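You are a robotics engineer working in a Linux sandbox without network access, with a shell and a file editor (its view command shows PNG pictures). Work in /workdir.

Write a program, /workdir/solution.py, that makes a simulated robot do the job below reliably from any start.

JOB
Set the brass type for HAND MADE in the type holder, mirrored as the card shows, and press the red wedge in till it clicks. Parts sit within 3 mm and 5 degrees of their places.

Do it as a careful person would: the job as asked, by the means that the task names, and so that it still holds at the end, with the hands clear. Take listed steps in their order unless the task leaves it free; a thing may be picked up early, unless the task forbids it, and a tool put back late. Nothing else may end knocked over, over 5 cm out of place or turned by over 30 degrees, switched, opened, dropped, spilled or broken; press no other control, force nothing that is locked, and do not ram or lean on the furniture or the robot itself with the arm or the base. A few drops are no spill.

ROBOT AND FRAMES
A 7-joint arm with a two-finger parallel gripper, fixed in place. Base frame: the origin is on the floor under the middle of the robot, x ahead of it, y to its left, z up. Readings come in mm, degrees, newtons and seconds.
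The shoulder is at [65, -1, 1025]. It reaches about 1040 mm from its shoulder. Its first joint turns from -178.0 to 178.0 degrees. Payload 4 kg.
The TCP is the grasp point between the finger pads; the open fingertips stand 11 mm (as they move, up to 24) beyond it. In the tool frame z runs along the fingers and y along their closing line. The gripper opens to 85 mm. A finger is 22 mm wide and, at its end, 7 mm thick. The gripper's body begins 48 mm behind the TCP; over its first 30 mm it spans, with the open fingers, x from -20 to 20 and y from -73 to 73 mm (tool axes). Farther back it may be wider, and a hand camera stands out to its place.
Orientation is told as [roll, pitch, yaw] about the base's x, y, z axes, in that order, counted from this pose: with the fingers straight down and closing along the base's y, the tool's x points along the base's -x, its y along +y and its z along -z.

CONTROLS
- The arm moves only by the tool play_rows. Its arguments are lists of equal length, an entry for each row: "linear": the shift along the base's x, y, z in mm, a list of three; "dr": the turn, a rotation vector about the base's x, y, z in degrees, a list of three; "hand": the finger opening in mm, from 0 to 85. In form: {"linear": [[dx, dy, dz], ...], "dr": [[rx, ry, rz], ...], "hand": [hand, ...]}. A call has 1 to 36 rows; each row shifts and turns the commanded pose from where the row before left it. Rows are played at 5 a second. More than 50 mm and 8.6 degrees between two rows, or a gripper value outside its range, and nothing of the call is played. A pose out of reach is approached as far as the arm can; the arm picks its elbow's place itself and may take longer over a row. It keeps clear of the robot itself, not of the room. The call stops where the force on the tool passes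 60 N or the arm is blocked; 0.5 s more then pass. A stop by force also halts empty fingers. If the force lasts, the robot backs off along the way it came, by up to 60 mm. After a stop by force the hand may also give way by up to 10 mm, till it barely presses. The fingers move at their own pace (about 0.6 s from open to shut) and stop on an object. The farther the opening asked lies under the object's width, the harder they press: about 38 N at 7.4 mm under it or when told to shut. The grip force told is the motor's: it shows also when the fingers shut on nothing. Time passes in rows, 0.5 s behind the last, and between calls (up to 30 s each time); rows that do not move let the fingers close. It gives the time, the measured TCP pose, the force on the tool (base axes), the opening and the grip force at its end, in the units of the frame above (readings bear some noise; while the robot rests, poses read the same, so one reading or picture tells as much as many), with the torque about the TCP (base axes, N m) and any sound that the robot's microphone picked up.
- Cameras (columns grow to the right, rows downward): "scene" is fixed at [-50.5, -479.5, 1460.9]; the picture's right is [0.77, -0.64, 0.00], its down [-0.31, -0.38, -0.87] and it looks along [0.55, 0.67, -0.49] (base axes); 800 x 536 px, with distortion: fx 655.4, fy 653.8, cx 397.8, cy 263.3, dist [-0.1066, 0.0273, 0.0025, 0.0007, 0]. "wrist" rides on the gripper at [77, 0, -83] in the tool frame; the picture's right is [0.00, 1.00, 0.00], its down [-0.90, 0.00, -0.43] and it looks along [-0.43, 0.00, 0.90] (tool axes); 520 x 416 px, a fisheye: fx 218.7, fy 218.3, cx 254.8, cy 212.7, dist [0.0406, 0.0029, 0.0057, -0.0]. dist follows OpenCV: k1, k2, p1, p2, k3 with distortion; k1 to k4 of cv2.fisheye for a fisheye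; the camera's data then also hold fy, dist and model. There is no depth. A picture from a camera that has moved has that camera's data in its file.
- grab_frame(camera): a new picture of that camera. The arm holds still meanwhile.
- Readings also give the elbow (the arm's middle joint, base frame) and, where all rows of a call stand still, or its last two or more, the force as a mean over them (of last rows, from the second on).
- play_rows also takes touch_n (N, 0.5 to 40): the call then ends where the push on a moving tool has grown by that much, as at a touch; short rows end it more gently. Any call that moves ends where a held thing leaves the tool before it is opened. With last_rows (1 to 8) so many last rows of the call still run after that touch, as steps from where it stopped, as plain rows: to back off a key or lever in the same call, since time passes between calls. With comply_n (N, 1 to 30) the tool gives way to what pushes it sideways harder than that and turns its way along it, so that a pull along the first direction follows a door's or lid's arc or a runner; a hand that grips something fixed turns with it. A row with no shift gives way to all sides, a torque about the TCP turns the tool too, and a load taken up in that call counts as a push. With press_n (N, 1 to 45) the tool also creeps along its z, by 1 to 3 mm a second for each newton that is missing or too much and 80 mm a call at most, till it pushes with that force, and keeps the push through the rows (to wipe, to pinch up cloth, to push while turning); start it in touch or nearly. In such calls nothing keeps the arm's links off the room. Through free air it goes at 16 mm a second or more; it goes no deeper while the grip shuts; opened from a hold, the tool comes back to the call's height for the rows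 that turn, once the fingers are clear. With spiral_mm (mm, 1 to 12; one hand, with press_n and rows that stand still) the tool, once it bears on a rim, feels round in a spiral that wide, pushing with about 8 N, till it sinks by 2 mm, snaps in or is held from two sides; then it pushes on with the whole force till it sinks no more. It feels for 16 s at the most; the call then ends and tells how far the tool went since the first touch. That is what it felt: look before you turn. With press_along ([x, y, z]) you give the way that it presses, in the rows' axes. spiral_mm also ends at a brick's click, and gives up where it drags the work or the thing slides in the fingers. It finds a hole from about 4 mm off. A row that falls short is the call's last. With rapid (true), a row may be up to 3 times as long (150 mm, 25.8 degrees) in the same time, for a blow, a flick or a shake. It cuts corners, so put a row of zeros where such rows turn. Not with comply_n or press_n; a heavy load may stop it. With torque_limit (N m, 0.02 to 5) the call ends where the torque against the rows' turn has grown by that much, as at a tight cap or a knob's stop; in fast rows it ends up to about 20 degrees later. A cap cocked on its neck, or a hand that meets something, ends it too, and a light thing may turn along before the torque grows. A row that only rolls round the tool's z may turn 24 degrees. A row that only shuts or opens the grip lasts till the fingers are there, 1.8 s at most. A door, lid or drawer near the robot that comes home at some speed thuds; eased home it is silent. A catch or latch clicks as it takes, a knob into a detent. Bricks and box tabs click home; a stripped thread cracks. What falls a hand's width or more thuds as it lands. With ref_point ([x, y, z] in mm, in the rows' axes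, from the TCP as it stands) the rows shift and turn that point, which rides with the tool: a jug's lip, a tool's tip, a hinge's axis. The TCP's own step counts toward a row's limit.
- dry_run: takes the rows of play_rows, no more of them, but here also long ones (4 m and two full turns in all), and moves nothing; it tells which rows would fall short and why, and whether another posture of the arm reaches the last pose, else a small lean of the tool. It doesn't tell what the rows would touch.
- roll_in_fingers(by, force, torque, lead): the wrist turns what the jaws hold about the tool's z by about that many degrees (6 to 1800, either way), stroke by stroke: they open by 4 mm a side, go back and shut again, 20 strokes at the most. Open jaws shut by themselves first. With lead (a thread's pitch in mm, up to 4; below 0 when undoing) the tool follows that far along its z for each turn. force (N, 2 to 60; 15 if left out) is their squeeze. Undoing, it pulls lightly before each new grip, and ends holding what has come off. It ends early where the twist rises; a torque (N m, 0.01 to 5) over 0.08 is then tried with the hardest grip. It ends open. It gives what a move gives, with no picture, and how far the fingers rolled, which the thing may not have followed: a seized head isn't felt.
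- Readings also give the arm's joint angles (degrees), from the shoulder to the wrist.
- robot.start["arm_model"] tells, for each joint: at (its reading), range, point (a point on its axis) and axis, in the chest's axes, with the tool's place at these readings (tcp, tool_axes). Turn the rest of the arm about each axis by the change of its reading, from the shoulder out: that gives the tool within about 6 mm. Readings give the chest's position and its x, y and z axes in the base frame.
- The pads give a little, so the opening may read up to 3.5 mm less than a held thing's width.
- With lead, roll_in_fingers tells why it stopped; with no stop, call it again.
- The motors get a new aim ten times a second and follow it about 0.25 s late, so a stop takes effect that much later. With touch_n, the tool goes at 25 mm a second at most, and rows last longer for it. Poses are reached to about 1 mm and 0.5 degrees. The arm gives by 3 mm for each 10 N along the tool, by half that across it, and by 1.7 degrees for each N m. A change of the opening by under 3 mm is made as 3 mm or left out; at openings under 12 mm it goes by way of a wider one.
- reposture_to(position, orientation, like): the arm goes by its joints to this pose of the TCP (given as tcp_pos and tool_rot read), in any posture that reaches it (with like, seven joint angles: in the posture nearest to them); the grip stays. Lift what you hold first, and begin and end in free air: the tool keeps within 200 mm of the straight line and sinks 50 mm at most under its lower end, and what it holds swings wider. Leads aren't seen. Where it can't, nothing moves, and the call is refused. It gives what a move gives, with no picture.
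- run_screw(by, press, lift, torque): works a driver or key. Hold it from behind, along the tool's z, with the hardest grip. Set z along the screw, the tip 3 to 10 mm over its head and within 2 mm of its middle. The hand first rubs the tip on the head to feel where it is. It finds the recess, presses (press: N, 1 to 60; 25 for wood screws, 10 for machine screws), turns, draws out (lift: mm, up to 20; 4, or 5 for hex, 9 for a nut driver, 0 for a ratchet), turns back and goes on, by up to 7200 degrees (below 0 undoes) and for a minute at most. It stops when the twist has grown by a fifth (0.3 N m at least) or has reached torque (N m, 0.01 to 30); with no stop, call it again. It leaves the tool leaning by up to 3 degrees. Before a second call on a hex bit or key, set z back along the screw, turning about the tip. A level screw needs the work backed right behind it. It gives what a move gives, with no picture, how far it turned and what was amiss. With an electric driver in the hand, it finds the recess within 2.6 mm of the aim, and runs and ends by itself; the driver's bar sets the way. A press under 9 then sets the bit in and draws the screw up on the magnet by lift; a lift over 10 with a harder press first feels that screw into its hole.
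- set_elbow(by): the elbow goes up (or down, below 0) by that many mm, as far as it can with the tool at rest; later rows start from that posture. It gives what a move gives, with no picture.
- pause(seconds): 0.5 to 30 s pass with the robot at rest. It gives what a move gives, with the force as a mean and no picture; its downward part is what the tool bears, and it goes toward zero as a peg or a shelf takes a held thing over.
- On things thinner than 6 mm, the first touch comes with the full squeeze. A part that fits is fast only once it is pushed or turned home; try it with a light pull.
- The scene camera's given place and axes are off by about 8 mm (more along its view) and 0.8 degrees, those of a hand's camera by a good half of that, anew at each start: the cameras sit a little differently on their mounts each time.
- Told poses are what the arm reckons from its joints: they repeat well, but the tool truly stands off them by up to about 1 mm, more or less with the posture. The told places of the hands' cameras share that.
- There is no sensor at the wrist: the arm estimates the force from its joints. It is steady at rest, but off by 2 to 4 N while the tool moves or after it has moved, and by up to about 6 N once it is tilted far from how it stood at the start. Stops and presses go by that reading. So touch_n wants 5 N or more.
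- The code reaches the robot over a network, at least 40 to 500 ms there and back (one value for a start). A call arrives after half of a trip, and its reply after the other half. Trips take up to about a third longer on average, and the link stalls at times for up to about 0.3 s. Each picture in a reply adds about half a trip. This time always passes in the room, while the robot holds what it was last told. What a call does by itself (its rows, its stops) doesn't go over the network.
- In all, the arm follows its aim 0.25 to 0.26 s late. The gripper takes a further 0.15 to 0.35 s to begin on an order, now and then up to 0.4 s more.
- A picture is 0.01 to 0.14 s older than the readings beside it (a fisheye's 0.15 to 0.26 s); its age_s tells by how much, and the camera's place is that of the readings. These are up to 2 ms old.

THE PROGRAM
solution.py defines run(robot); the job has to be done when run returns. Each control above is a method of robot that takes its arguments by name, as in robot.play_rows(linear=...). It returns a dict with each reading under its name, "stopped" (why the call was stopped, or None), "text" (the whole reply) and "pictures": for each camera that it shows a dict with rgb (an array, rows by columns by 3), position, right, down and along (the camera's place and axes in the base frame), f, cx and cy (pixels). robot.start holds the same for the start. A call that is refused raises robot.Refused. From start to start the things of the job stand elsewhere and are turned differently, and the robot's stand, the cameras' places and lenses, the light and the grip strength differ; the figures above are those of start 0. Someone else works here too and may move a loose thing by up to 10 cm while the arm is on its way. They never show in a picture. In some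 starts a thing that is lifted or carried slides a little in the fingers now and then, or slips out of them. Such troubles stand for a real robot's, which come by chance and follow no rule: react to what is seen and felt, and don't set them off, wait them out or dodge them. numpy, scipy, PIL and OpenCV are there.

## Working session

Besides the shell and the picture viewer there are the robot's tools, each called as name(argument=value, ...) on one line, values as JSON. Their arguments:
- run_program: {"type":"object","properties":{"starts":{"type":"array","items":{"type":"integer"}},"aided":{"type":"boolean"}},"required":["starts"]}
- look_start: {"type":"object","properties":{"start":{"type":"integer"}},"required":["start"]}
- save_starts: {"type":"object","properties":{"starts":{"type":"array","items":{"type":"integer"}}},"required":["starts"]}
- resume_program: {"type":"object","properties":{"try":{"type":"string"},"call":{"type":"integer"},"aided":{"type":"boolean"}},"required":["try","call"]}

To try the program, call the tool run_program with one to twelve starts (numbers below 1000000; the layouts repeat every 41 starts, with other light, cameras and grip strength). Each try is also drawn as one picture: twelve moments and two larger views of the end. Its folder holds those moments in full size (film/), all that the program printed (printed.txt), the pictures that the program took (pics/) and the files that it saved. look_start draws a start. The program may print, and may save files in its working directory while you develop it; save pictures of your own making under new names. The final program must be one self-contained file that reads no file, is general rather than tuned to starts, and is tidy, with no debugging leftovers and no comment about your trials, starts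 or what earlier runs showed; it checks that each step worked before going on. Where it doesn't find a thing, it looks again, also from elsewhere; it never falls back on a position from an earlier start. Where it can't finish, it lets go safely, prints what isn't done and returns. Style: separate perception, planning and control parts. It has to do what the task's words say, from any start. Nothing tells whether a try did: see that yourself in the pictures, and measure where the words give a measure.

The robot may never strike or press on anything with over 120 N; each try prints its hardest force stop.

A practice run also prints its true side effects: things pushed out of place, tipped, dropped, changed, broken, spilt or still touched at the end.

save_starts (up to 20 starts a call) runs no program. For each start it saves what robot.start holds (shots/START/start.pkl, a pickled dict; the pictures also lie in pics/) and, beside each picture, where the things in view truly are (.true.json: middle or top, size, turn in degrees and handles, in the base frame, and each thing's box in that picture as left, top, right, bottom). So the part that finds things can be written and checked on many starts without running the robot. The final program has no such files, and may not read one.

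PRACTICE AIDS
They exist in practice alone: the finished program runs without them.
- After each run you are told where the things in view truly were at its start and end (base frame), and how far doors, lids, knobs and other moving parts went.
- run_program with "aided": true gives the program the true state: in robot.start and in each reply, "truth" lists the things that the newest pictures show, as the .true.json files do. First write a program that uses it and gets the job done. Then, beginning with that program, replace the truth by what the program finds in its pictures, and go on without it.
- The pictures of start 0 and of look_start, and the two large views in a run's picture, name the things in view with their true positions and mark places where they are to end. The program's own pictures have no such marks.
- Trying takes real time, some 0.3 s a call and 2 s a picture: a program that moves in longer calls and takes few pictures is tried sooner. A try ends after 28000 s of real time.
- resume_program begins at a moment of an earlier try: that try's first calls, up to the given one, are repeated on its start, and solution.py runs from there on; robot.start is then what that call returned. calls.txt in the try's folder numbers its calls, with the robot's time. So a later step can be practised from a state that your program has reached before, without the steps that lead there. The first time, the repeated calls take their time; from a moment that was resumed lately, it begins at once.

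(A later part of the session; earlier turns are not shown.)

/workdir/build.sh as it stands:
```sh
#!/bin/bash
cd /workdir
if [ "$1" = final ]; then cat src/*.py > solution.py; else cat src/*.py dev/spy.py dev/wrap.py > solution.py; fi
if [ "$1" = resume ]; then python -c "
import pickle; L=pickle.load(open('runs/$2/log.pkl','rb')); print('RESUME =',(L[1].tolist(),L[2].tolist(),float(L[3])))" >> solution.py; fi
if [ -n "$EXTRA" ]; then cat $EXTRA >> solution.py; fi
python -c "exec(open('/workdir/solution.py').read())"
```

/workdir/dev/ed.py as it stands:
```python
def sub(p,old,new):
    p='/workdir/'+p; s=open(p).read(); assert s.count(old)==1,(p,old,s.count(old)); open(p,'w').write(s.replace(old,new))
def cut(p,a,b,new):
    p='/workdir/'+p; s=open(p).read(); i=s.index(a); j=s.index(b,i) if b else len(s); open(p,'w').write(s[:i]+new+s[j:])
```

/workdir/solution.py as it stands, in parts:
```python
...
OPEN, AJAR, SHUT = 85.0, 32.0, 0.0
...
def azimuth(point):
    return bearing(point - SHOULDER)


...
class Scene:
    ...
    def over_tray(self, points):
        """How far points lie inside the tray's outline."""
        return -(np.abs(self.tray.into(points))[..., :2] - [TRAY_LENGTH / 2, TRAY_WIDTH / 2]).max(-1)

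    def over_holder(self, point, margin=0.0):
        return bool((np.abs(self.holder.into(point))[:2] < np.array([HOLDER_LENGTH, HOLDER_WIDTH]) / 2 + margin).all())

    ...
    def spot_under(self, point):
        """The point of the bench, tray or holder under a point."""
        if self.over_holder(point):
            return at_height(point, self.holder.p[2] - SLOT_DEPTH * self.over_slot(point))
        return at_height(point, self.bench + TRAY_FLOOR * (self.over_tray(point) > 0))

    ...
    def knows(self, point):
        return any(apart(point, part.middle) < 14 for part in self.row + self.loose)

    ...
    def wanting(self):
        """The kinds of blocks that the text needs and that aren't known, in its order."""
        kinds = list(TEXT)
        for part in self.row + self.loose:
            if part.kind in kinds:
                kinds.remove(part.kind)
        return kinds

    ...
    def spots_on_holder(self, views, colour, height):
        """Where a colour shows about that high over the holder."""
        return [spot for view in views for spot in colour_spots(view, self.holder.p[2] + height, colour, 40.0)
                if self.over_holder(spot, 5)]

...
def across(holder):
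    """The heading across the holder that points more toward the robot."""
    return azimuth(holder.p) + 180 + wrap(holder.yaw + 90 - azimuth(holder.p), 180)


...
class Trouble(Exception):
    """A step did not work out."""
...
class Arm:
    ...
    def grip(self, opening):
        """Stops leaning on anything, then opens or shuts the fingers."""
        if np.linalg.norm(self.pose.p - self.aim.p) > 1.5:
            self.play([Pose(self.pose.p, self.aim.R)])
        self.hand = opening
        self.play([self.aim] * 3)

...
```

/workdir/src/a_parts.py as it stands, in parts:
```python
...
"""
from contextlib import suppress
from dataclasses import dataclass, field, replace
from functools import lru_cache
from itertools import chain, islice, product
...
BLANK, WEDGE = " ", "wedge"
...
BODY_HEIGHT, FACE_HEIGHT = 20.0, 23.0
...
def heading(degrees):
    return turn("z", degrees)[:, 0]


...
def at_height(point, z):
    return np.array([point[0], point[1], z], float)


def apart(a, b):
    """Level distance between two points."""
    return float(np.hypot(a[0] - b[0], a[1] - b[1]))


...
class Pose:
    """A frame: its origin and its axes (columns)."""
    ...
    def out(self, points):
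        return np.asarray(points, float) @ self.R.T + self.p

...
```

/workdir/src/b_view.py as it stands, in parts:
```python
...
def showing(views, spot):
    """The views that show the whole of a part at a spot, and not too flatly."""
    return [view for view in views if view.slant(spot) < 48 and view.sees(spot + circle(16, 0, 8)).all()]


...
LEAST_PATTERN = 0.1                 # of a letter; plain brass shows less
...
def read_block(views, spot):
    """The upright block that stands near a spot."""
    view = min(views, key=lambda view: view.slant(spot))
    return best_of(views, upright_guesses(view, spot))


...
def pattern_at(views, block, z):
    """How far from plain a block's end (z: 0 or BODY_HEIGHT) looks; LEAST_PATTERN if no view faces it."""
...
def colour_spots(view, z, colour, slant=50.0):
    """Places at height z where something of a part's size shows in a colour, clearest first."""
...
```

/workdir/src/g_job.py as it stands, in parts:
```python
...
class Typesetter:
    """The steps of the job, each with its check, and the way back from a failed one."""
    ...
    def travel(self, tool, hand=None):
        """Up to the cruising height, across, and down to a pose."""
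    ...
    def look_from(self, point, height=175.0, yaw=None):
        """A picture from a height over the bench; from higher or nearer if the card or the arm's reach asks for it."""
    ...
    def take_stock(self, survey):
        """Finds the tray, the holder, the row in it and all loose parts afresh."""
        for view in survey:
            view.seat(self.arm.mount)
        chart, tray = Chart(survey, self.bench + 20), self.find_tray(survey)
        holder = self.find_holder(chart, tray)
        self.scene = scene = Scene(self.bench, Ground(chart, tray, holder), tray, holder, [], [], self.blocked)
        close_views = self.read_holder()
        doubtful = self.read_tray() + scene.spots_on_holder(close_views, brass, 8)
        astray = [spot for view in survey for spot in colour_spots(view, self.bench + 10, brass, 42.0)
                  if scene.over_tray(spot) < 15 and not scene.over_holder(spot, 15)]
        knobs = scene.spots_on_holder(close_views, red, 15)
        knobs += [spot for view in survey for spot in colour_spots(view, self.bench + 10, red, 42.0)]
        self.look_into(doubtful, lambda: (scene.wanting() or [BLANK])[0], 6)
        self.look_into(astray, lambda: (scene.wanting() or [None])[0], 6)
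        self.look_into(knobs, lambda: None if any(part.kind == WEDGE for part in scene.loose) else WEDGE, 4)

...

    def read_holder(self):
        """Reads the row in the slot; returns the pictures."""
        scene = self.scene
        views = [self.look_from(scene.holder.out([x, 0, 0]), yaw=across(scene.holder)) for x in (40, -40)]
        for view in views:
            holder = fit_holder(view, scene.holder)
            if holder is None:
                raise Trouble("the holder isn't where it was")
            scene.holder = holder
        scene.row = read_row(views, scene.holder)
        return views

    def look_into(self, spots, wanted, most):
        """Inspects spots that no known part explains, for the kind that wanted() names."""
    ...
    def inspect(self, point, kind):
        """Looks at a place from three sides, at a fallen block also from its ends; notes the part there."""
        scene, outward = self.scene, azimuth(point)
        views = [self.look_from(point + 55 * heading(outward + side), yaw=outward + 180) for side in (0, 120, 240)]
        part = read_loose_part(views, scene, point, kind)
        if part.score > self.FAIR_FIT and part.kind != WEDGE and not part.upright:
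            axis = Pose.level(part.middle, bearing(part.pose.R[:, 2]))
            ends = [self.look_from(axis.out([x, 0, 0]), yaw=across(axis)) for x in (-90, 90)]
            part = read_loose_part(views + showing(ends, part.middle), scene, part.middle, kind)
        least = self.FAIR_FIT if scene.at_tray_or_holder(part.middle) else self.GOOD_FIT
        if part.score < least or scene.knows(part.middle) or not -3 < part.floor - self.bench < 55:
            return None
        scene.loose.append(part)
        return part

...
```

```bash
cd /workdir && sed -n 60,114p src/b_view.py; sed -n 196,425p src/b_view.py
```

```text
        """The values of one of this view's images at points in the room."""
        uv = self.pixels(points)
        where = [uv[..., 1], uv[..., 0]]
        if image.ndim == 2:
            return ndimage.map_coordinates(image, where, order=1, mode="nearest")
        return np.stack([ndimage.map_coordinates(c, where, order=1, mode="nearest")
                         for c in np.moveaxis(image, -1, 0)], -1)

    def slant(self, points):
        """The angles from the vertical at which points are seen."""
        x, y, z = np.moveaxis(self.camera.p - points, -1, 0)
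        return np.degrees(np.arctan2(np.hypot(x, y), z))


def showing(views, spot):
    """The views that show the whole of a part at a spot, and not too flatly."""
    return [view for view in views if view.slant(spot) < 48 and view.sees(spot + circle(16, 0, 8)).all()]


def standardised(values):
    values = values - values.mean(-1, keepdims=True)
    return values / (np.linalg.norm(values, axis=-1, keepdims=True) + 1e-9)


def peaks(score, least, spacing):
    """(row, column) of the local maxima over a least value, best first."""
    found = np.argwhere((score >= ndimage.maximum_filter(score, spacing)) & (score > least))
    return sorted(map(tuple, found), key=lambda rc: -score[rc])


def descend(misfit, steps, rounds=10):
    """Gauss-Newton from zero, with central differences of the given sizes."""
    steps = np.asarray(steps, float)
    x = np.zeros(len(steps))
    now = misfit(x)
    for _ in range(rounds):
        slopes = np.stack([(misfit(x + d) - misfit(x - d)) / 2 for d in np.diag(steps)], 1)
        move = -np.linalg.lstsq(slopes, now, rcond=1e-3)[0]
        move /= max(1.0, np.abs(move).max() / 4)
        for share in (1.0, 0.4):
            then = misfit(x + share * move * steps)
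            if then @ then < now @ now:
                break
        else:
            break
        x, now = x + share * move * steps, then
        if np.abs(share * move).max() < 0.08:
            break
    return x, float(now @ now)


# ---------------------------------------------------------------- drawing a part to compare it

SLIDE, RISE, TUMBLE = 4, 5, 7       # how many numbers a fit may change: blur, x, y, yaw; height; tilt

                self.body.append(rectangle(width - 1.0, DEPTH - 1.0, BODY_HEIGHT))
                self.face = stroke_outlines(kind)
                self.crown = [[np.vstack([piece, piece - (FACE_HEIGHT - BODY_HEIGHT) * UP]) for piece in self.face]]
        self.normals = [np.cross(face[1] - face[0], face[2] - face[1]) for face in self.body]

    def patches(self, eye):
        """Lists of convex pieces, in the order in which to paint them for an eye in the part's frame."""
        body = [[face] if (eye - face[0]) @ normal > 0 else [] for face, normal in zip(self.body, self.normals)]
        if eye[2] > self.height:
            return body + self.crown + [self.face if self.face and eye[2] > self.face[0][0, 2] else []]
        return [[]] + self.crown[::-1] + body


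shape_of = lru_cache(None)(Shape)


class Window:
    """The piece of a picture around a part, against which drawings of parts are compared."""
    FINE, LEAST_CONTRAST = 5, 0.13

    def __init__(self, view, outline, margin):
        """outline: the points that the window holds; margin: pixels around them."""
        self.view = view
        uv = view.pixels(outline)
        limit = np.array(view.grey.shape[::-1])
        self.corner = np.clip(np.floor(uv.min(0) - margin - 4).astype(int), 0, limit - 8)
        self.size = np.clip(np.ceil(uv.max(0) + margin + 5).astype(int), self.corner + 8, limit) - self.corner
        inside = self.shrunk(self.painted([[outline]], IDENTITY) > 0) > 0.5
        self.mask = ndimage.distance_transform_edt(~inside) <= margin
        (left, top), (width, height) = self.corner, self.size
        colours = view.rgb[top:top + height, left:left + width][self.mask] / view.level
        self.colours = colours @ np.array([[0.4, 0.4, 0.2], [0.8, 0.0, -0.8], [-0.5, 1.0, -0.5]]).T
        self.colours -= self.colours.mean(0)
        self.colours /= max(np.linalg.norm(self.colours), self.LEAST_CONTRAST * np.sqrt(len(colours)))
        self.dullness = np.sqrt(max(1 - np.sum(self.colours ** 2), 0))      # no part explains a bare spot
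        self.ramps = (np.argwhere(self.mask) - self.size[::-1] / 2) / self.size.max()

    def painted(self, patches, pose):
        labels = np.zeros(self.size[::-1] * self.FINE, np.uint8)
        pieces = [(label, piece) for label, patch in enumerate(patches, 1) for piece in patch]
        uv = self.view.pixels(pose.out(np.vstack([piece for _, piece in pieces])))
        uv = np.round(((uv - self.corner + 0.5) * self.FINE - 0.5) * 16).astype(np.int32)
        at = 0
        for label, piece in pieces:
            cv2.fillConvexPoly(labels, cv2.convexHull(uv[at:at + len(piece)]), label, cv2.LINE_8, 4)
            at += len(piece)
        return labels

    def shrunk(self, fine):
        return cv2.resize(fine.view(np.uint8) * np.uint8(255), tuple(self.size), interpolation=cv2.INTER_AREA) / 255.0

    def misfit(self, part, blur):
        """What is left of the picture when each patch gets the colour that suits it best."""
        patches = shape_of(part.kind).patches(part.pose.into(self.view.camera.p))
        labels = self.painted(patches, part.pose)
        used = [0] + [k for k, patch in enumerate(patches, 1) if patch]
        cover = np.stack([cv2.GaussianBlur(self.shrunk(labels == k), (0, 0), blur)[self.mask] for k in used], 1)
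        basis = np.column_stack([cover, cover[:, :1] * self.ramps])
        colours = np.linalg.solve(basis.T @ basis + 0.3 * np.eye(basis.shape[1]), basis.T @ self.colours)
        return np.append(basis @ colours - self.colours, self.dullness)


def misfit_in(windows, part, blur=0.9):
    return np.concatenate([window.misfit(part, blur) for window in windows]) / np.sqrt(len(windows))


def fit_in(windows, part, rounds=10, freedom=SLIDE):
    """The part, moved to match the pictures; their blur is fitted along."""
    own = Pose(part.pose.p - part.middle, part.pose.R)

    def moved(x):
        _, dx, dy, yaw, dz, roll, pitch = np.pad(x, (0, TUMBLE - freedom))
        turned = Rotation.from_rotvec([roll, pitch, yaw], degrees=True).as_matrix()
        return replace(part, pose=Pose(part.middle + [dx, dy, dz], turned) @ own)

    def misfit(x):
        return misfit_in(windows, moved(x), 0.9 * np.exp(np.clip(x[0], -1, 0.8)))

    x, left = descend(misfit, [0.15, 0.3, 0.3, 2.0, 0.6, 2.5, 2.5][:freedom], rounds)
    return replace(moved(x), score=1 - left)


def refine(views, part, freedom=SLIDE):
    """A part's pose, fitted from a guess that is within about 2 mm."""
    for _ in range(3):
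        before, part = part, fit_in([Window(view, part.corners, 3) for view in views], part, freedom=freedom)
        if np.linalg.norm(before.middle - part.middle) < 0.7:
            break
    return part


def best_of(views, guesses, keep=3, freedom=SLIDE):
    """The guess that explains most of the pictures around them all, fitted."""
    windows = [Window(view, np.vstack([guess.corners for guess in guesses]), 2) for view in views]
    guesses = sorted(guesses, key=lambda guess: np.sum(misfit_in(windows, guess) ** 2))
    fits = [fit_in(windows, guess, 4, freedom) for guess in guesses[:keep]]
    return refine(views, max(fits, key=lambda part: part.score), freedom)


# ---------------------------------------------------------------- reading loose parts

GLYPH_STEP, GLYPH_REACH = 0.75, 15
LEAST_PATTERN = 0.1                 # of a letter; plain brass shows less


@lru_cache(None)
def glyph_bank():
    """Every letter at every tenth degree, seen square on: names, zero-mean shades and masks."""
    size, fine = 2 * GLYPH_REACH + 1, 4
    axis = span(GLYPH_REACH * GLYPH_STEP, GLYPH_STEP)
    points = grid(axis, axis).reshape(-1, 3)
    names, shades, masks = [], [], []
    for letter in GLYPHS:
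        pieces = stroke_outlines(letter)
        for yaw in range(0, 180 if letter in TWO_WAY else 360, 10):
            image = np.zeros((size * fine,) * 2, np.float32)
            for piece in pieces:
                xy = (piece @ turn("z", yaw).T)[:, :2] / GLYPH_STEP * fine + (size * fine - 1) / 2
                cv2.fillConvexPoly(image, cv2.convexHull(np.round(xy).astype(np.int32)), 1.0)
            image = cv2.GaussianBlur(cv2.resize(image, (size, size), interpolation=cv2.INTER_AREA), (0, 0), 1.0)
            mask = (np.abs(points @ turn("z", yaw))[:, :2] <= [WIDTH[letter] / 2 - 1.0, LETTER_HEIGHT / 2 + 0.3]).all(1)
            shade = np.zeros(size * size)
            shade[mask] = standardised(image.ravel()[mask])
            names.append((letter, yaw))
            shades.append(shade)
            masks.append(mask)
    return names, np.array(shades, np.float32), np.array(masks, np.float32)


def letter_guesses(view, face, radius):
    """Blocks whose letters may be near the middle of a face (a pose with z out of it), best first."""
    names, shades, masks = glyph_bank()
    axis = span(radius + GLYPH_REACH * GLYPH_STEP, GLYPH_STEP)
    image = view.sample(view.grey, face.out(grid(axis, axis)))
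    windows = np.lib.stride_tricks.sliding_window_view(image, (2 * GLYPH_REACH + 1,) * 2)
    shifts = len(windows)
    windows = windows.reshape(shifts * shifts, -1)
    count = masks.sum(1)
    spread = windows ** 2 @ masks.T - (windows @ masks.T) ** 2 / count
    scores = windows @ shades.T / np.sqrt(np.maximum(spread, 0) + count * (0.1 * image.mean()) ** 2)
    guesses = []
    for k in np.argsort(-scores.max(0))[:60]:
        letter, yaw = names[k]
        period = 180 if letter in TWO_WAY else 360
        if all(letter != other or abs(wrap(yaw - known, period)) > 35 for other, known, _ in guesses):
            row, col = divmod(int(scores[:, k].argmax()), shifts)
            pose = face @ Pose.level([axis[col + GLYPH_REACH], axis[row + GLYPH_REACH], -FACE_HEIGHT], yaw)
            guesses.append((letter, yaw, Part(letter, pose, float(scores[:, k].max()))))
    return [part for _, _, part in guesses]


def read_block(views, spot):
    """The upright block that stands near a spot."""
    view = min(views, key=lambda view: view.slant(spot))
    return best_of(views, upright_guesses(view, spot))


def upright_guesses(view, spot):
    letters = letter_guesses(view, Pose.level(spot + FACE_HEIGHT * UP, 0), 8.0)[:8]
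    middle = colour_middle([view], spot + BODY_HEIGHT / 2 * UP, brass)
    blanks = [Part(BLANK, Pose.level(at_height(middle, spot[2]), yaw)) for yaw in range(0, 180, 30)]
    return [guess for guess in letters if guess.score > 0.4] + blanks


def block_around(kind, centre, R):
    """A block whose body (without the letter) has its middle at a point."""
    return Part(kind, Pose(centre - R[:, 2] * BODY_HEIGHT / 2, R))


def look_alikes(block):
    """The block on its other faces, with its body in about the same place."""
    centre = block.pose.out([0, 0, BODY_HEIGHT / 2])
    return [block_around(block.kind, centre, block.pose.R @ quarter) for quarter in QUARTER_TURNS]


def pattern_at(views, block, z):
    """How far from plain a block's end (z: 0 or BODY_HEIGHT) looks; LEAST_PATTERN if no view faces it."""
    def facing(view):
        eye = block.pose.into(view.camera.p)
        return (eye[2] - z) * (1 if z else -1) / np.linalg.norm(eye)

    view = max(views, key=facing)
    if facing(view) < 0.35:
        return LEAST_PATTERN
    grey = view.sample(view.grey, block.pose.out(grid(span(WIDTH[block.kind] / 2 - 2.5, 0.5), span(6.0, 0.5), z)))
    x_up, y_up, z_up = np.abs(block.pose.R[2])
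    along_level = None if z_up > 0.7 else int(x_up < y_up)      # the top edge blurs into an end seen flatly
    return grey.std(along_level).mean() / grey.mean()


def right_way_round(views, block, kind):
    """The block, or one of the given kind turned end for end if the letter isn't where the fit has it."""
    if block.kind != BLANK and pattern_at(views, block, BODY_HEIGHT) >= pattern_at(views, block, 0):
        return block
    centre, flipped = block.pose.out([0, 0, BODY_HEIGHT / 2]), block.pose.R @ turn("x", 180)
    if BLANK in (kind, block.kind):
        return block_around(BLANK, centre, flipped if flipped[2, 2] > 0.5 else block.pose.R)
    return block_around(kind, centre, flipped)


def read_stray_block(views, spot, kind):
    """The block near a spot: any one if it stands, else one of the given kind, on any face."""
    spot = at_height(colour_middle(views, spot + 8 * UP, brass), spot[2])
    faces = [turn("y", 90), turn("y", -90), turn("x", 90), turn("x", -90), turn("x", 180)]
    rough = best_of(views, [Part(kind, Pose(spot, turn("z", yaw) @ face)).moved_to(spot)
                            for face in faces for yaw in range(0, 360, 20)], 10)
    alike = [block.moved_to(at_height(block.middle, spot[2])) for block in look_alikes(rough)]
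    return best_of(views, [read_block(views, spot), best_of(views, alike, 12)])


def read_askew_block(views, near, kind):
    """The block that leans on something at any angle, near a point."""
    tilts = product(range(0, 360, 30), (20, 45), (0, 30, 60))
    block = best_of(views, [block_around(kind, near + 2 * UP, turn("z", yaw) @ turn("y", tilt) @ turn("z", spin))
                            for yaw, tilt, spin in tilts], 6, TUMBLE)
    return best_of(views, look_alikes(block), 10, TUMBLE)


def read_wedge(views, spot):
    """The wedge whose knob shows near a spot: lying, standing or on its head."""
    guesses = []
    for tilt, yaws in ((-90, range(0, 360, 15)), (0, range(0, 90, 15)), (180, range(0, 90, 15))):
        wedge = Part(WEDGE, Pose(spot, turn("y", tilt))).moved_to(spot)
        knob = wedge.pose.out([0, 0, (NECK_TOP + KNOB_TOP) / 2])
        seen = colour_middle(views, at_height(spot, knob[2]), red)
        guesses += [replace(wedge, pose=Pose.level(seen, yaw) @ wedge.pose.shifted(-knob)) for yaw in yaws]
    return best_of(views, guesses, 6)


# ---------------------------------------------------------------- reading the slot
```

```bash
cd /workdir && sed -n 1,58p src/b_view.py; grep -n "^def colour_spots" -B22 -A32 src/b_view.py; sed -n 545,562p runs/045_start229/calls.txt | awk '{printf "%s:%s:%s  ", $1,$2,$4}'; echo;  sed -n 494,506p runs/045_start229/calls.txt | awk '{printf "%s:%s:%s  ", $1,$2,$4}'; cat dev/data.py
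```

```text
# ============================================================================
# Perception
# ============================================================================

class View:
    """A wrist picture with the camera's pose and the hand's state when it was taken."""

    def __init__(self, picture, tool, opening, mount=IDENTITY):
        axes = np.array([picture["right"], picture["down"], picture["along"]], float).T
        self.told = Pose(np.array(picture["position"], float), Rotation.from_matrix(axes).as_matrix())
        self.seat(mount)
        self.tool, self.opening = tool, opening
        self.focal = np.array([picture["f"], picture.get("fy", picture["f"])], float)
        self.centre = np.array([picture["cx"], picture["cy"]], float)
        self.dist = np.array(picture["dist"], float)[:4]
        self.rgb = np.asarray(picture["rgb"], np.float32)
        self.level = float(np.median(self.rgb[:len(self.rgb) // 2]))
        self.grey = self.rgb[..., :2].mean(-1) / self.level
        red, green, blue = np.log(cv2.GaussianBlur(self.rgb, (0, 0), 0.7) + 0.04 * self.level + 1).transpose(2, 0, 1)
        self.warmth = red - blue            # high on wood and brass, low on steel and tray
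        self.gold = 2 * green - red - blue  # high on brass, far below zero on red

    def seat(self, mount):
        """Corrects the told pose of the camera by how it truly sits on the hand."""
        self.camera = self.told @ mount

    def pixels(self, points, camera=None):
        q = (camera or self.camera).into(points)
        r = np.hypot(q[..., 0], q[..., 1]) + 1e-9
        angle = np.arctan2(r, q[..., 2])
        bent = angle * np.polyval([*self.dist[::-1], 1.0], angle ** 2)
        return q[..., :2] * (bent / r)[..., None] * self.focal + self.centre

    def hit(self, pixel, z):
        """Where the ray of a pixel meets the height z."""
        m = (np.asarray(pixel, float) - self.centre) / self.focal
        bent = angle = np.hypot(*m) + 1e-9
        for _ in range(8):
            angle = bent / np.polyval([*self.dist[::-1], 1.0], angle ** 2)
        ray = self.camera.R @ [*(m / bent * np.sin(angle)), np.cos(angle)]
        return self.camera.p + ray * (z - self.camera.p[2]) / ray[2]

    def sees(self, points):
        """Which points are inside the picture and not behind the gripper."""
        uv = self.pixels(points)
        rows, cols = self.grey.shape
        ok = ((uv > 2) & (uv < [cols - 3, rows - 3])).all(-1)
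        ok &= np.linalg.norm(uv - self.centre, axis=-1) < 0.48 * cols
        eye, target = self.tool.into(self.camera.p), self.tool.into(points)
        for face in (FINGER_WIDTH / 2 + 2, -FINGER_WIDTH / 2):
            share = (eye[0] - face) / np.maximum(eye[0] - target[..., 0], 1e-6)
            _, y, z = np.moveaxis(eye + (target - eye) * share[..., None], -1, 0)
            on_finger = (z < fingertip(self.opening) + 2) & (np.abs(y) > self.opening / 2 - 1)
            ok &= ~((share < 1) & (on_finger | (z < -20)))
        return ok

475-# ---------------------------------------------------------------- spots of colour
476-
477-def brass(view):
478-    return view.gold + 0.4 * np.minimum(view.warmth, 1.5)
479-
480-
481-def red(view):
482-    return -view.gold
483-
484-
485-def colour_middle(views, near, colour, radius=16.0):
486-    """The middle of the patch of a colour that shows near a point, at its height."""
487-    axis = span(radius + 14, 1.0)
488-    points = grid(axis, axis) + near
489-    image = np.mean([view.sample(colour(view), points) for view in views], 0)
490-    image = cv2.GaussianBlur(image - np.median(image), (0, 0), 1.0)
491-    core = np.where(np.hypot(*np.meshgrid(axis, axis)) <= radius, cv2.GaussianBlur(image, (0, 0), 4), -np.inf)
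492-    peak = np.unravel_index(core.argmax(), core.shape)
493-    patch = (image > 0.5 * core[peak]) & (np.linalg.norm(points - points[peak], axis=-1) < 17)
494-    return points[patch].mean(0) if patch.any() else near
495-
496-
497:def colour_spots(view, z, colour, slant=50.0):
498-    """Places at height z where something of a part's size shows in a colour, clearest first."""
499-    step, reach = 2.0, (view.camera.p[2] - z) * np.tan(np.radians(slant))
500-    axis = span(reach + 24, step)
501-    points = grid(axis, axis) + at_height(view.camera.p, z)
502-    smooth = cv2.GaussianBlur(view.sample(colour(view), points), (0, 0), 3.5 / step)
503-    ring = [ndimage.shift(smooth, heading(a)[:2] * 24 / step, order=0, mode="nearest") for a in range(0, 360, 30)]
504-    usable = view.sees(points) & (np.hypot(*np.meshgrid(axis, axis)) < reach)
505-    contrast = np.where(usable, smooth - np.sort(ring, 0)[-4], 0)
506-    return [points[rc] for rc in peaks(contrast, 0.2, 13)]
507-
508-
509-# ---------------------------------------------------------------- the bench, the tray and the holder
510-
511-class Chart:
512-    """The bench from above, pieced together from several views as if all lay at the height z."""
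513-    STEP = 3.0
514-
515-    def __init__(self, views, z):
516-        self.axis = span(540, self.STEP)
517-        self.origin = at_height(np.mean([view.camera.p for view in views], 0), z)
518-        self.points = grid(self.axis, self.axis) + self.origin
519-        total, sums = 0.0, 0.0
520-        for view in views:
521-            ray = view.camera.p - self.points
522-            weight = view.sees(self.points) * np.maximum(ray[..., 2] / np.linalg.norm(ray, axis=-1) - 0.5, 0) ** 3
523-            sums, total = sums + weight * view.sample(view.warmth, self.points), total + weight
524-        warmth = sums / (total + 1e-12)
525-        self.warmth = np.where(total > 0, warmth, np.median(warmth[total > 0]))
526-
527-    def at(self, image, points):
528-        col, row, _ = np.moveaxis((points - self.origin - self.axis[0]) / self.STEP, -1, 0)
529-        return ndimage.map_coordinates(image, [row, col], order=1, mode="nearest")
545:984.5:play_rows  546:984.5:grab_frame  547:985.5:play_rows  548:987.7:play_rows  549:989.3:play_rows  550:991.9:play_rows  551:995.0:play_rows  552:996.6:play_rows  553:999.2:play_rows  554:999.2:grab_frame  555:1001.0:play_rows  556:1001.1:grab_frame  557:1002.9:play_rows  558:1002.9:grab_frame  559:1008.0:play_rows  560:1008.0:grab_frame  561:1010.2:play_rows  562:1010.3:grab_frame  
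494:891.6:play_rows  495:891.7:grab_frame  496:893.3:dry_run  497:896.9:play_rows  498:897.0:grab_frame  499:898.0:play_rows  500:900.2:play_rows  501:901.7:play_rows  502:904.5:play_rows  503:905.8:play_rows  504:908.4:play_rows  505:912.2:play_rows  506:913.7:play_rows  import pickle,glob,numpy as np
def load(i):
    f=sorted(glob.glob(f'/workdir/runs/00[78]_start{i}/log.pkl'))[-1]
    L=pickle.load(open(f,'rb'))
    D={l[0]:(l[1]['pictures']['wrist'],l[2]) for l in L[:-1]}
    return D,L[-1][1],L[-1][2]
STARTS=[0,2,5,10,15,24,31,39,37,32,23,28]
```

```bash
cd /workdir && cp solution.py solution_v13.py && PYTHONPATH=dev python3 - <<'E'
from ed import *
V='src/b_view.py'; G='src/g_job.py'
sub('src/a_parts.py',"from contextlib import suppress\n","from contextlib import suppress\nfrom copy import copy\n")
sub(V,'''        self.rgb = np.asarray(picture["rgb"], np.float32)
        self.level''','''        self.develop(picture["rgb"])

    def develop(self, rgb):
        self.rgb = np.asarray(rgb, np.float32)
        self.level''')
sub(V,'''    def pixels(self, points, camera=None):''','''    def without(self, parts):
        """This view with parts painted over in the colour around them, so that what touches them stands alone."""
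        rgb, view = self.rgb.copy(), copy(self)
        for part in parts:
            outline = cv2.convexHull(self.pixels(part.corners).round().astype(np.int32))
            away = ndimage.distance_transform_edt(cv2.fillConvexPoly(np.ones(self.grey.shape, np.uint8), outline, 0))
            if away.min() == 0:
                rgb[away < 1.5] = np.median(rgb[(away > 3) & (away < 8)], 0)
        view.develop(rgb)
        return view

    def pixels(self, points, camera=None):''')
cut(G,'''        doubtful = self.read_tray() +''','''    def read_holder(self):''','''        tray_views = [self.look_from(tray.out([x, 0, 0]), 190) for x in (-55, 55)]
        doubtful = self.read_tray(tray_views) + scene.spots_on_holder(close_views, brass, 8)
        self.look_into(doubtful, lambda: (scene.wanting() or [BLANK])[0], 6)
        hidden = self.read_tray([view.without(scene.loose) for view in tray_views])
        astray = [spot for view in survey for spot in colour_spots(view, self.bench + 10, brass, 42.0)
                  if scene.over_tray(spot) < 15 and not scene.over_holder(spot, 15)]
        self.look_into(hidden + astray, lambda: (scene.wanting() or [None])[0], 7)
        knobs = scene.spots_on_holder(close_views, red, 15)
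        knobs += [spot for view in survey for spot in colour_spots(view, self.bench + 10, red, 42.0)]
        self.look_into(knobs, lambda: None if any(part.kind == WEDGE for part in scene.loose) else WEDGE, 4)

    def read_tray(self, views):
        """Notes the blocks that stand on the tray; returns the spots of brass that aren't read as such."""
        scene, doubtful = self.scene, []
        for view in views:
            for spot in colour_spots(view, self.bench + 15, brass, 40.0):
                if scene.over_tray(spot) > 5 and not scene.knows(spot):
                    near = showing(views, spot) or [view]
                    block = read_block(near, scene.spot_under(spot))
                    lettered = block.kind != BLANK and pattern_at(near, block, BODY_HEIGHT) > LEAST_PATTERN
                    if (lettered and block.score > self.GOOD_FIT) or (block.kind == BLANK and block.score > 0.85):
                        scene.loose.append(block)
                    else:
                        doubtful.append(spot)
        return doubtful

''')
sub(G,'''        scene, outward = self.scene, azimuth(point)
        views = [self.look_from(point + 55 * heading(outward + side), yaw=outward + 180) for side in (0, 120, 240)]
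''','''        scene, outward = self.scene, azimuth(point)
        beside = [part for part in scene.loose if apart(part.middle, point) < 30]
        views = [self.look_from(point + 55 * heading(outward + side), yaw=outward + 180).without(beside)
                 for side in (0, 120, 240)]
''')
sub(G,"yaw=across(axis)) for x in (-90, 90)]","yaw=across(axis)).without(beside) for x in (-90, 90)]")
E
awk 'length>120{print FILENAME": "FNR}' src/*.py; ./build.sh; sed -n 62,70p runs/045_start229/calls.txt | awk '{printf "%s:%s:%s  ", $1,$2,$4}'
cat > dev/inject2.py <<'E'


_pick=Typesetter.pick
_rng=[None]; _count=[0]
def _pick2(self,move):
    move=_pick(self,move); name=move.part.name
    if _rng[0] is None: _rng[0]=np.random.default_rng(int(abs(self.arm.mount.p[0])*1e4))
    r=_rng[0]
    others=[p for p in self.scene.loose if p.kind!=WEDGE and p.upright and apart(p.middle,move.part.middle)>30]
    if _count[0]<3 and move.goal is None and move.part.kind!=WEDGE and others and r.random()<0.6:
        _count[0]+=1
        arm=self.arm; o=others[int(r.integers(len(others)))]
        spot=o.middle+r.uniform(13,19)*heading(r.uniform(0,360))
        goal=Pose(arm.aim.p+at_height(spot-move.part.middle,r.uniform(28,36)),arm.aim.R)
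        self.travel(goal); arm.grip(AJAR)
        raise Trouble(f'INJECTED drop of {name} beside {o.name}')
    return move
Typesetter.pick=_pick2
E
```

```text
62:107.5:grab_frame  63:108.6:play_rows  64:110.8:play_rows  65:112.5:play_rows  66:114.8:play_rows  67:116.4:play_rows  68:118.4:play_rows  69:121.3:reposture_to  70:125.9:play_rows  
```

resume_program(try="045_start229", call=111, aided=true)

```text
start 229: the program ran to its end; ended at 621 s after 247 calls; force stops 0; side effects: none; picture: runs/047_start229/film.png
truly, at the start (base frame, mm): type holder middle [391.0, 5.0, 903.0], turned -81.0 degrees; letter h type block middle [493.0, 323.0, 902.0], turned -99.0 degrees; letter a type block middle [460.0, 440.0, 902.0], turned 82.0 degrees; letter n type block middle [559.0, 364.0, 902.0], turned -106.0 degrees; letter d type block middle [427.0, 281.0, 902.0], turned -100.0 degrees; blank type block middle [515.0, 428.0, 900.0], turned -97.0 degrees; letter m type block middle [537.0, 258.0, 902.0], turned -105.0 degrees; letter a type block middle [504.0, 375.0, 902.0], turned -98.0 degrees; letter d type block middle [570.0, 417.0, 902.0], turned 75.0 degrees; letter e type block middle [438.0, 334.0, 902.0], turned -14.0 degrees; locking wedge middle [331.0, 336.0, 893.0], turned -48.0 degrees; letter t type block middle [449.0, 387.0, 902.0], turned -105.0 degrees; letter l type block middle [482.0, 270.0, 902.0], turned 80.0 degrees; type tray middle [498.0, 349.0, 889.0], turned -102.0 degrees
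truly, at the end (base frame, mm): type holder middle [391.0, 5.0, 903.0], turned -81.0 degrees; letter h type block middle [393.0, -9.0, 923.0], turned -81.0 degrees; letter a type block middle [379.0, 80.0, 923.0], turned -81.0 degrees; letter n type block middle [388.0, 21.0, 923.0], turned -81.0 degrees; letter d type block middle [386.0, 36.0, 923.0], turned -81.0 degrees; blank type block middle [383.0, 49.0, 921.0], turned -81.0 degrees; letter m type block middle [381.0, 63.0, 923.0], turned -81.0 degrees; letter a type block middle [390.0, 6.0, 923.0], turned -81.0 degrees; letter d type block middle [376.0, 96.0, 923.0], turned -81.0 degrees; letter e type block middle [375.0, 109.0, 923.0], turned -81.0 degrees; locking wedge middle [372.0, 125.0, 927.0], turned -81.0 degrees; letter l type block middle [482.0, 261.0, 902.0], turned 94.0 degrees; setting card middle [581.0, -20.0, 945.0], turned -89.0 degrees; letter k type block middle [548.0, 311.0, 902.0], turned -98.0 degrees; type tray middle [499.0, 349.0, 889.0], turned -102.0 degrees; letter t type block middle [449.0, 387.0, 902.0], turned -105.0 degrees
truly, parts that move: gauge lift key slides from 0 (shut) to 16 (open) mm: -0 at the start, -0 to -0 on the way, -0 at the end; gauge foot slides from 0 (shut) to 16 (open) mm: -0 at the start, -0 to -0 on the way, -0 at the end; burnisher switch turns from 0 (shut) to 50 (open) degrees: -0 at the start, -0 to -0 on the way, -0 at the end; burnishing wheel turns from 0 (shut) to 360 (open) degrees: 0 at the start, 0 to 0 on the way, 0 at the end; hot stamping press lever turns from 0 (shut) to 90 (open) degrees: -0 at the start, -0 to -0 on the way, -0 at the end; hot stamping press ram slides from 0 (shut) to 65 (open) mm: -0 at the start, -0 to -0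 on the way, -0 at the end; top drawer slides from 0 (shut) to 475 (open) mm: 0 at the start, 0 to 0 on the way, 0 at the end
[c246] The type is set and the wedge has clicked in.
```

```bash
cd /workdir && ls && cat build.sh && wc -l src/*.py && diff -r src src_bak4
```

```text
build.sh
dev
lay.py
pics
runs
shots
solution.py
solution_v12.py
solution_v13.py
src
src_bak1
src_bak2
src_bak3
src_bak4
start0
#!/bin/bash
cd /workdir
if [ "$1" = final ]; then cat src/*.py > solution.py; else cat src/*.py dev/spy.py dev/wrap.py > solution.py; fi
if [ "$1" = resume ]; then python -c "
import pickle; L=pickle.load(open('runs/$2/log.pkl','rb')); print('RESUME =',(L[1].tolist(),L[2].tolist(),float(L[3])))" >> solution.py; fi
if [ -n "$EXTRA" ]; then cat $EXTRA >> solution.py; fi
python -c "exec(open('/workdir/solution.py').read())"
  155 src/a_parts.py
   44 src/a_robot.py
  705 src/b_view.py
   94 src/d_scene.py
  369 src/e_plan.py
  101 src/f_arm.py
  406 src/g_job.py
 1874 total
diff -r src/a_parts.py src_bak4/a_parts.py
13d12
< from copy import copy
diff -r src/b_view.py src_bak4/b_view.py
18,21c18
<         self.develop(picture["rgb"])
< 
<     def develop(self, rgb):
<         self.rgb = np.asarray(rgb, np.float32)
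---
>         self.rgb = np.asarray(picture["rgb"], np.float32)
31,41d27
< 
<     def without(self, parts):
<         """This view with parts painted over in the colour around them, so that what touches them stands alone."""
<         rgb, view = self.rgb.copy(), copy(self)
<         for part in parts:
<             outline = cv2.convexHull(self.pixels(part.corners).round().astype(np.int32))
<             away = ndimage.distance_transform_edt(cv2.fillConvexPoly(np.ones(self.grey.shape, np.uint8), outline, 0))
<             if away.min() == 0:
<                 rgb[away < 1.5] = np.median(rgb[(away > 3) & (away < 8)], 0)
<         view.develop(rgb)
<         return view
diff -r src/g_job.py src_bak4/g_job.py
174,177c174
<         tray_views = [self.look_from(tray.out([x, 0, 0]), 190) for x in (-55, 55)]
<         doubtful = self.read_tray(tray_views) + scene.spots_on_holder(close_views, brass, 8)
<         self.look_into(doubtful, lambda: (scene.wanting() or [BLANK])[0], 6)
<         hidden = self.read_tray([view.without(scene.loose) for view in tray_views])
---
>         doubtful = self.read_tray() + scene.spots_on_holder(close_views, brass, 8)
180d176
<         self.look_into(hidden + astray, lambda: (scene.wanting() or [None])[0], 7)
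182a179,180
>         self.look_into(doubtful, lambda: (scene.wanting() or [BLANK])[0], 6)
>         self.look_into(astray, lambda: (scene.wanting() or [None])[0], 6)
185c183
<     def read_tray(self, views):
---
>     def read_tray(self):
187a186
>         views = [self.look_from(scene.tray.out([x, 0, 0]), 190) for x in (-55, 55)]
224,226c223
<         beside = [part for part in scene.loose if apart(part.middle, point) < 30]
<         views = [self.look_from(point + 55 * heading(outward + side), yaw=outward + 180).without(beside)
<                  for side in (0, 120, 240)]
---
>         views = [self.look_from(point + 55 * heading(outward + side), yaw=outward + 180) for side in (0, 120, 240)]
230c227
<             ends = [self.look_from(axis.out([x, 0, 0]), yaw=across(axis)).without(beside) for x in (-90, 90)]
---
>             ends = [self.look_from(axis.out([x, 0, 0]), yaw=across(axis)) for x in (-90, 90)]
```

```bash
cd /workdir && cat dev/inject2.py; cat dev/inject.py
```

```text
_pick=Typesetter.pick
_rng=[None]; _count=[0]
def _pick2(self,move):
    move=_pick(self,move); name=move.part.name
    if _rng[0] is None: _rng[0]=np.random.default_rng(int(abs(self.arm.mount.p[0])*1e4))
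    r=_rng[0]
    others=[p for p in self.scene.loose if p.kind!=WEDGE and p.upright and apart(p.middle,move.part.middle)>30]
    if _count[0]<3 and move.goal is None and move.part.kind!=WEDGE and others and r.random()<0.6:
        _count[0]+=1
        arm=self.arm; o=others[int(r.integers(len(others)))]
        spot=o.middle+r.uniform(13,19)*heading(r.uniform(0,360))
        goal=Pose(arm.aim.p+at_height(spot-move.part.middle,r.uniform(28,36)),arm.aim.R)
        self.travel(goal); arm.grip(AJAR)
        raise Trouble(f'INJECTED drop of {name} beside {o.name}')
    return move
Typesetter.pick=_pick2


_pick=Typesetter.pick
_rng=[None]; _count=[0]
def _pick2(self,move):
    move=_pick(self,move); name=move.part.name
    if _rng[0] is None: _rng[0]=np.random.default_rng(int(abs(self.arm.mount.p[0])*1e4))
    r=_rng[0]
    if _count[0]<4 and r.random()<0.45:
        _count[0]+=1
        arm=self.arm; goal=raised(move.drop(self.scene),self.bench)
        way=[arm.aim]+way_through([arm.aim,raised(arm.aim,self.bench),goal],26.,8.)[:34]; way+=[way[-1]]*2
        rows=rows_along(way,SHUT); n=len(rows['hand']); k=int(r.integers(1,n-1)) if r.random()<0.5 else max(n-int(r.integers(2,7)),1)
        rows['hand']=[0.0]*k+[32.0]*(n-k)
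        arm.note(arm.robot.play_rows(**rows)); arm.aim=arm.pose; arm.hand=AJAR
        raise Trouble(f'INJECTED drop of {name} at {k}/{n}')
    return move
Typesetter.pick=_pick2
```

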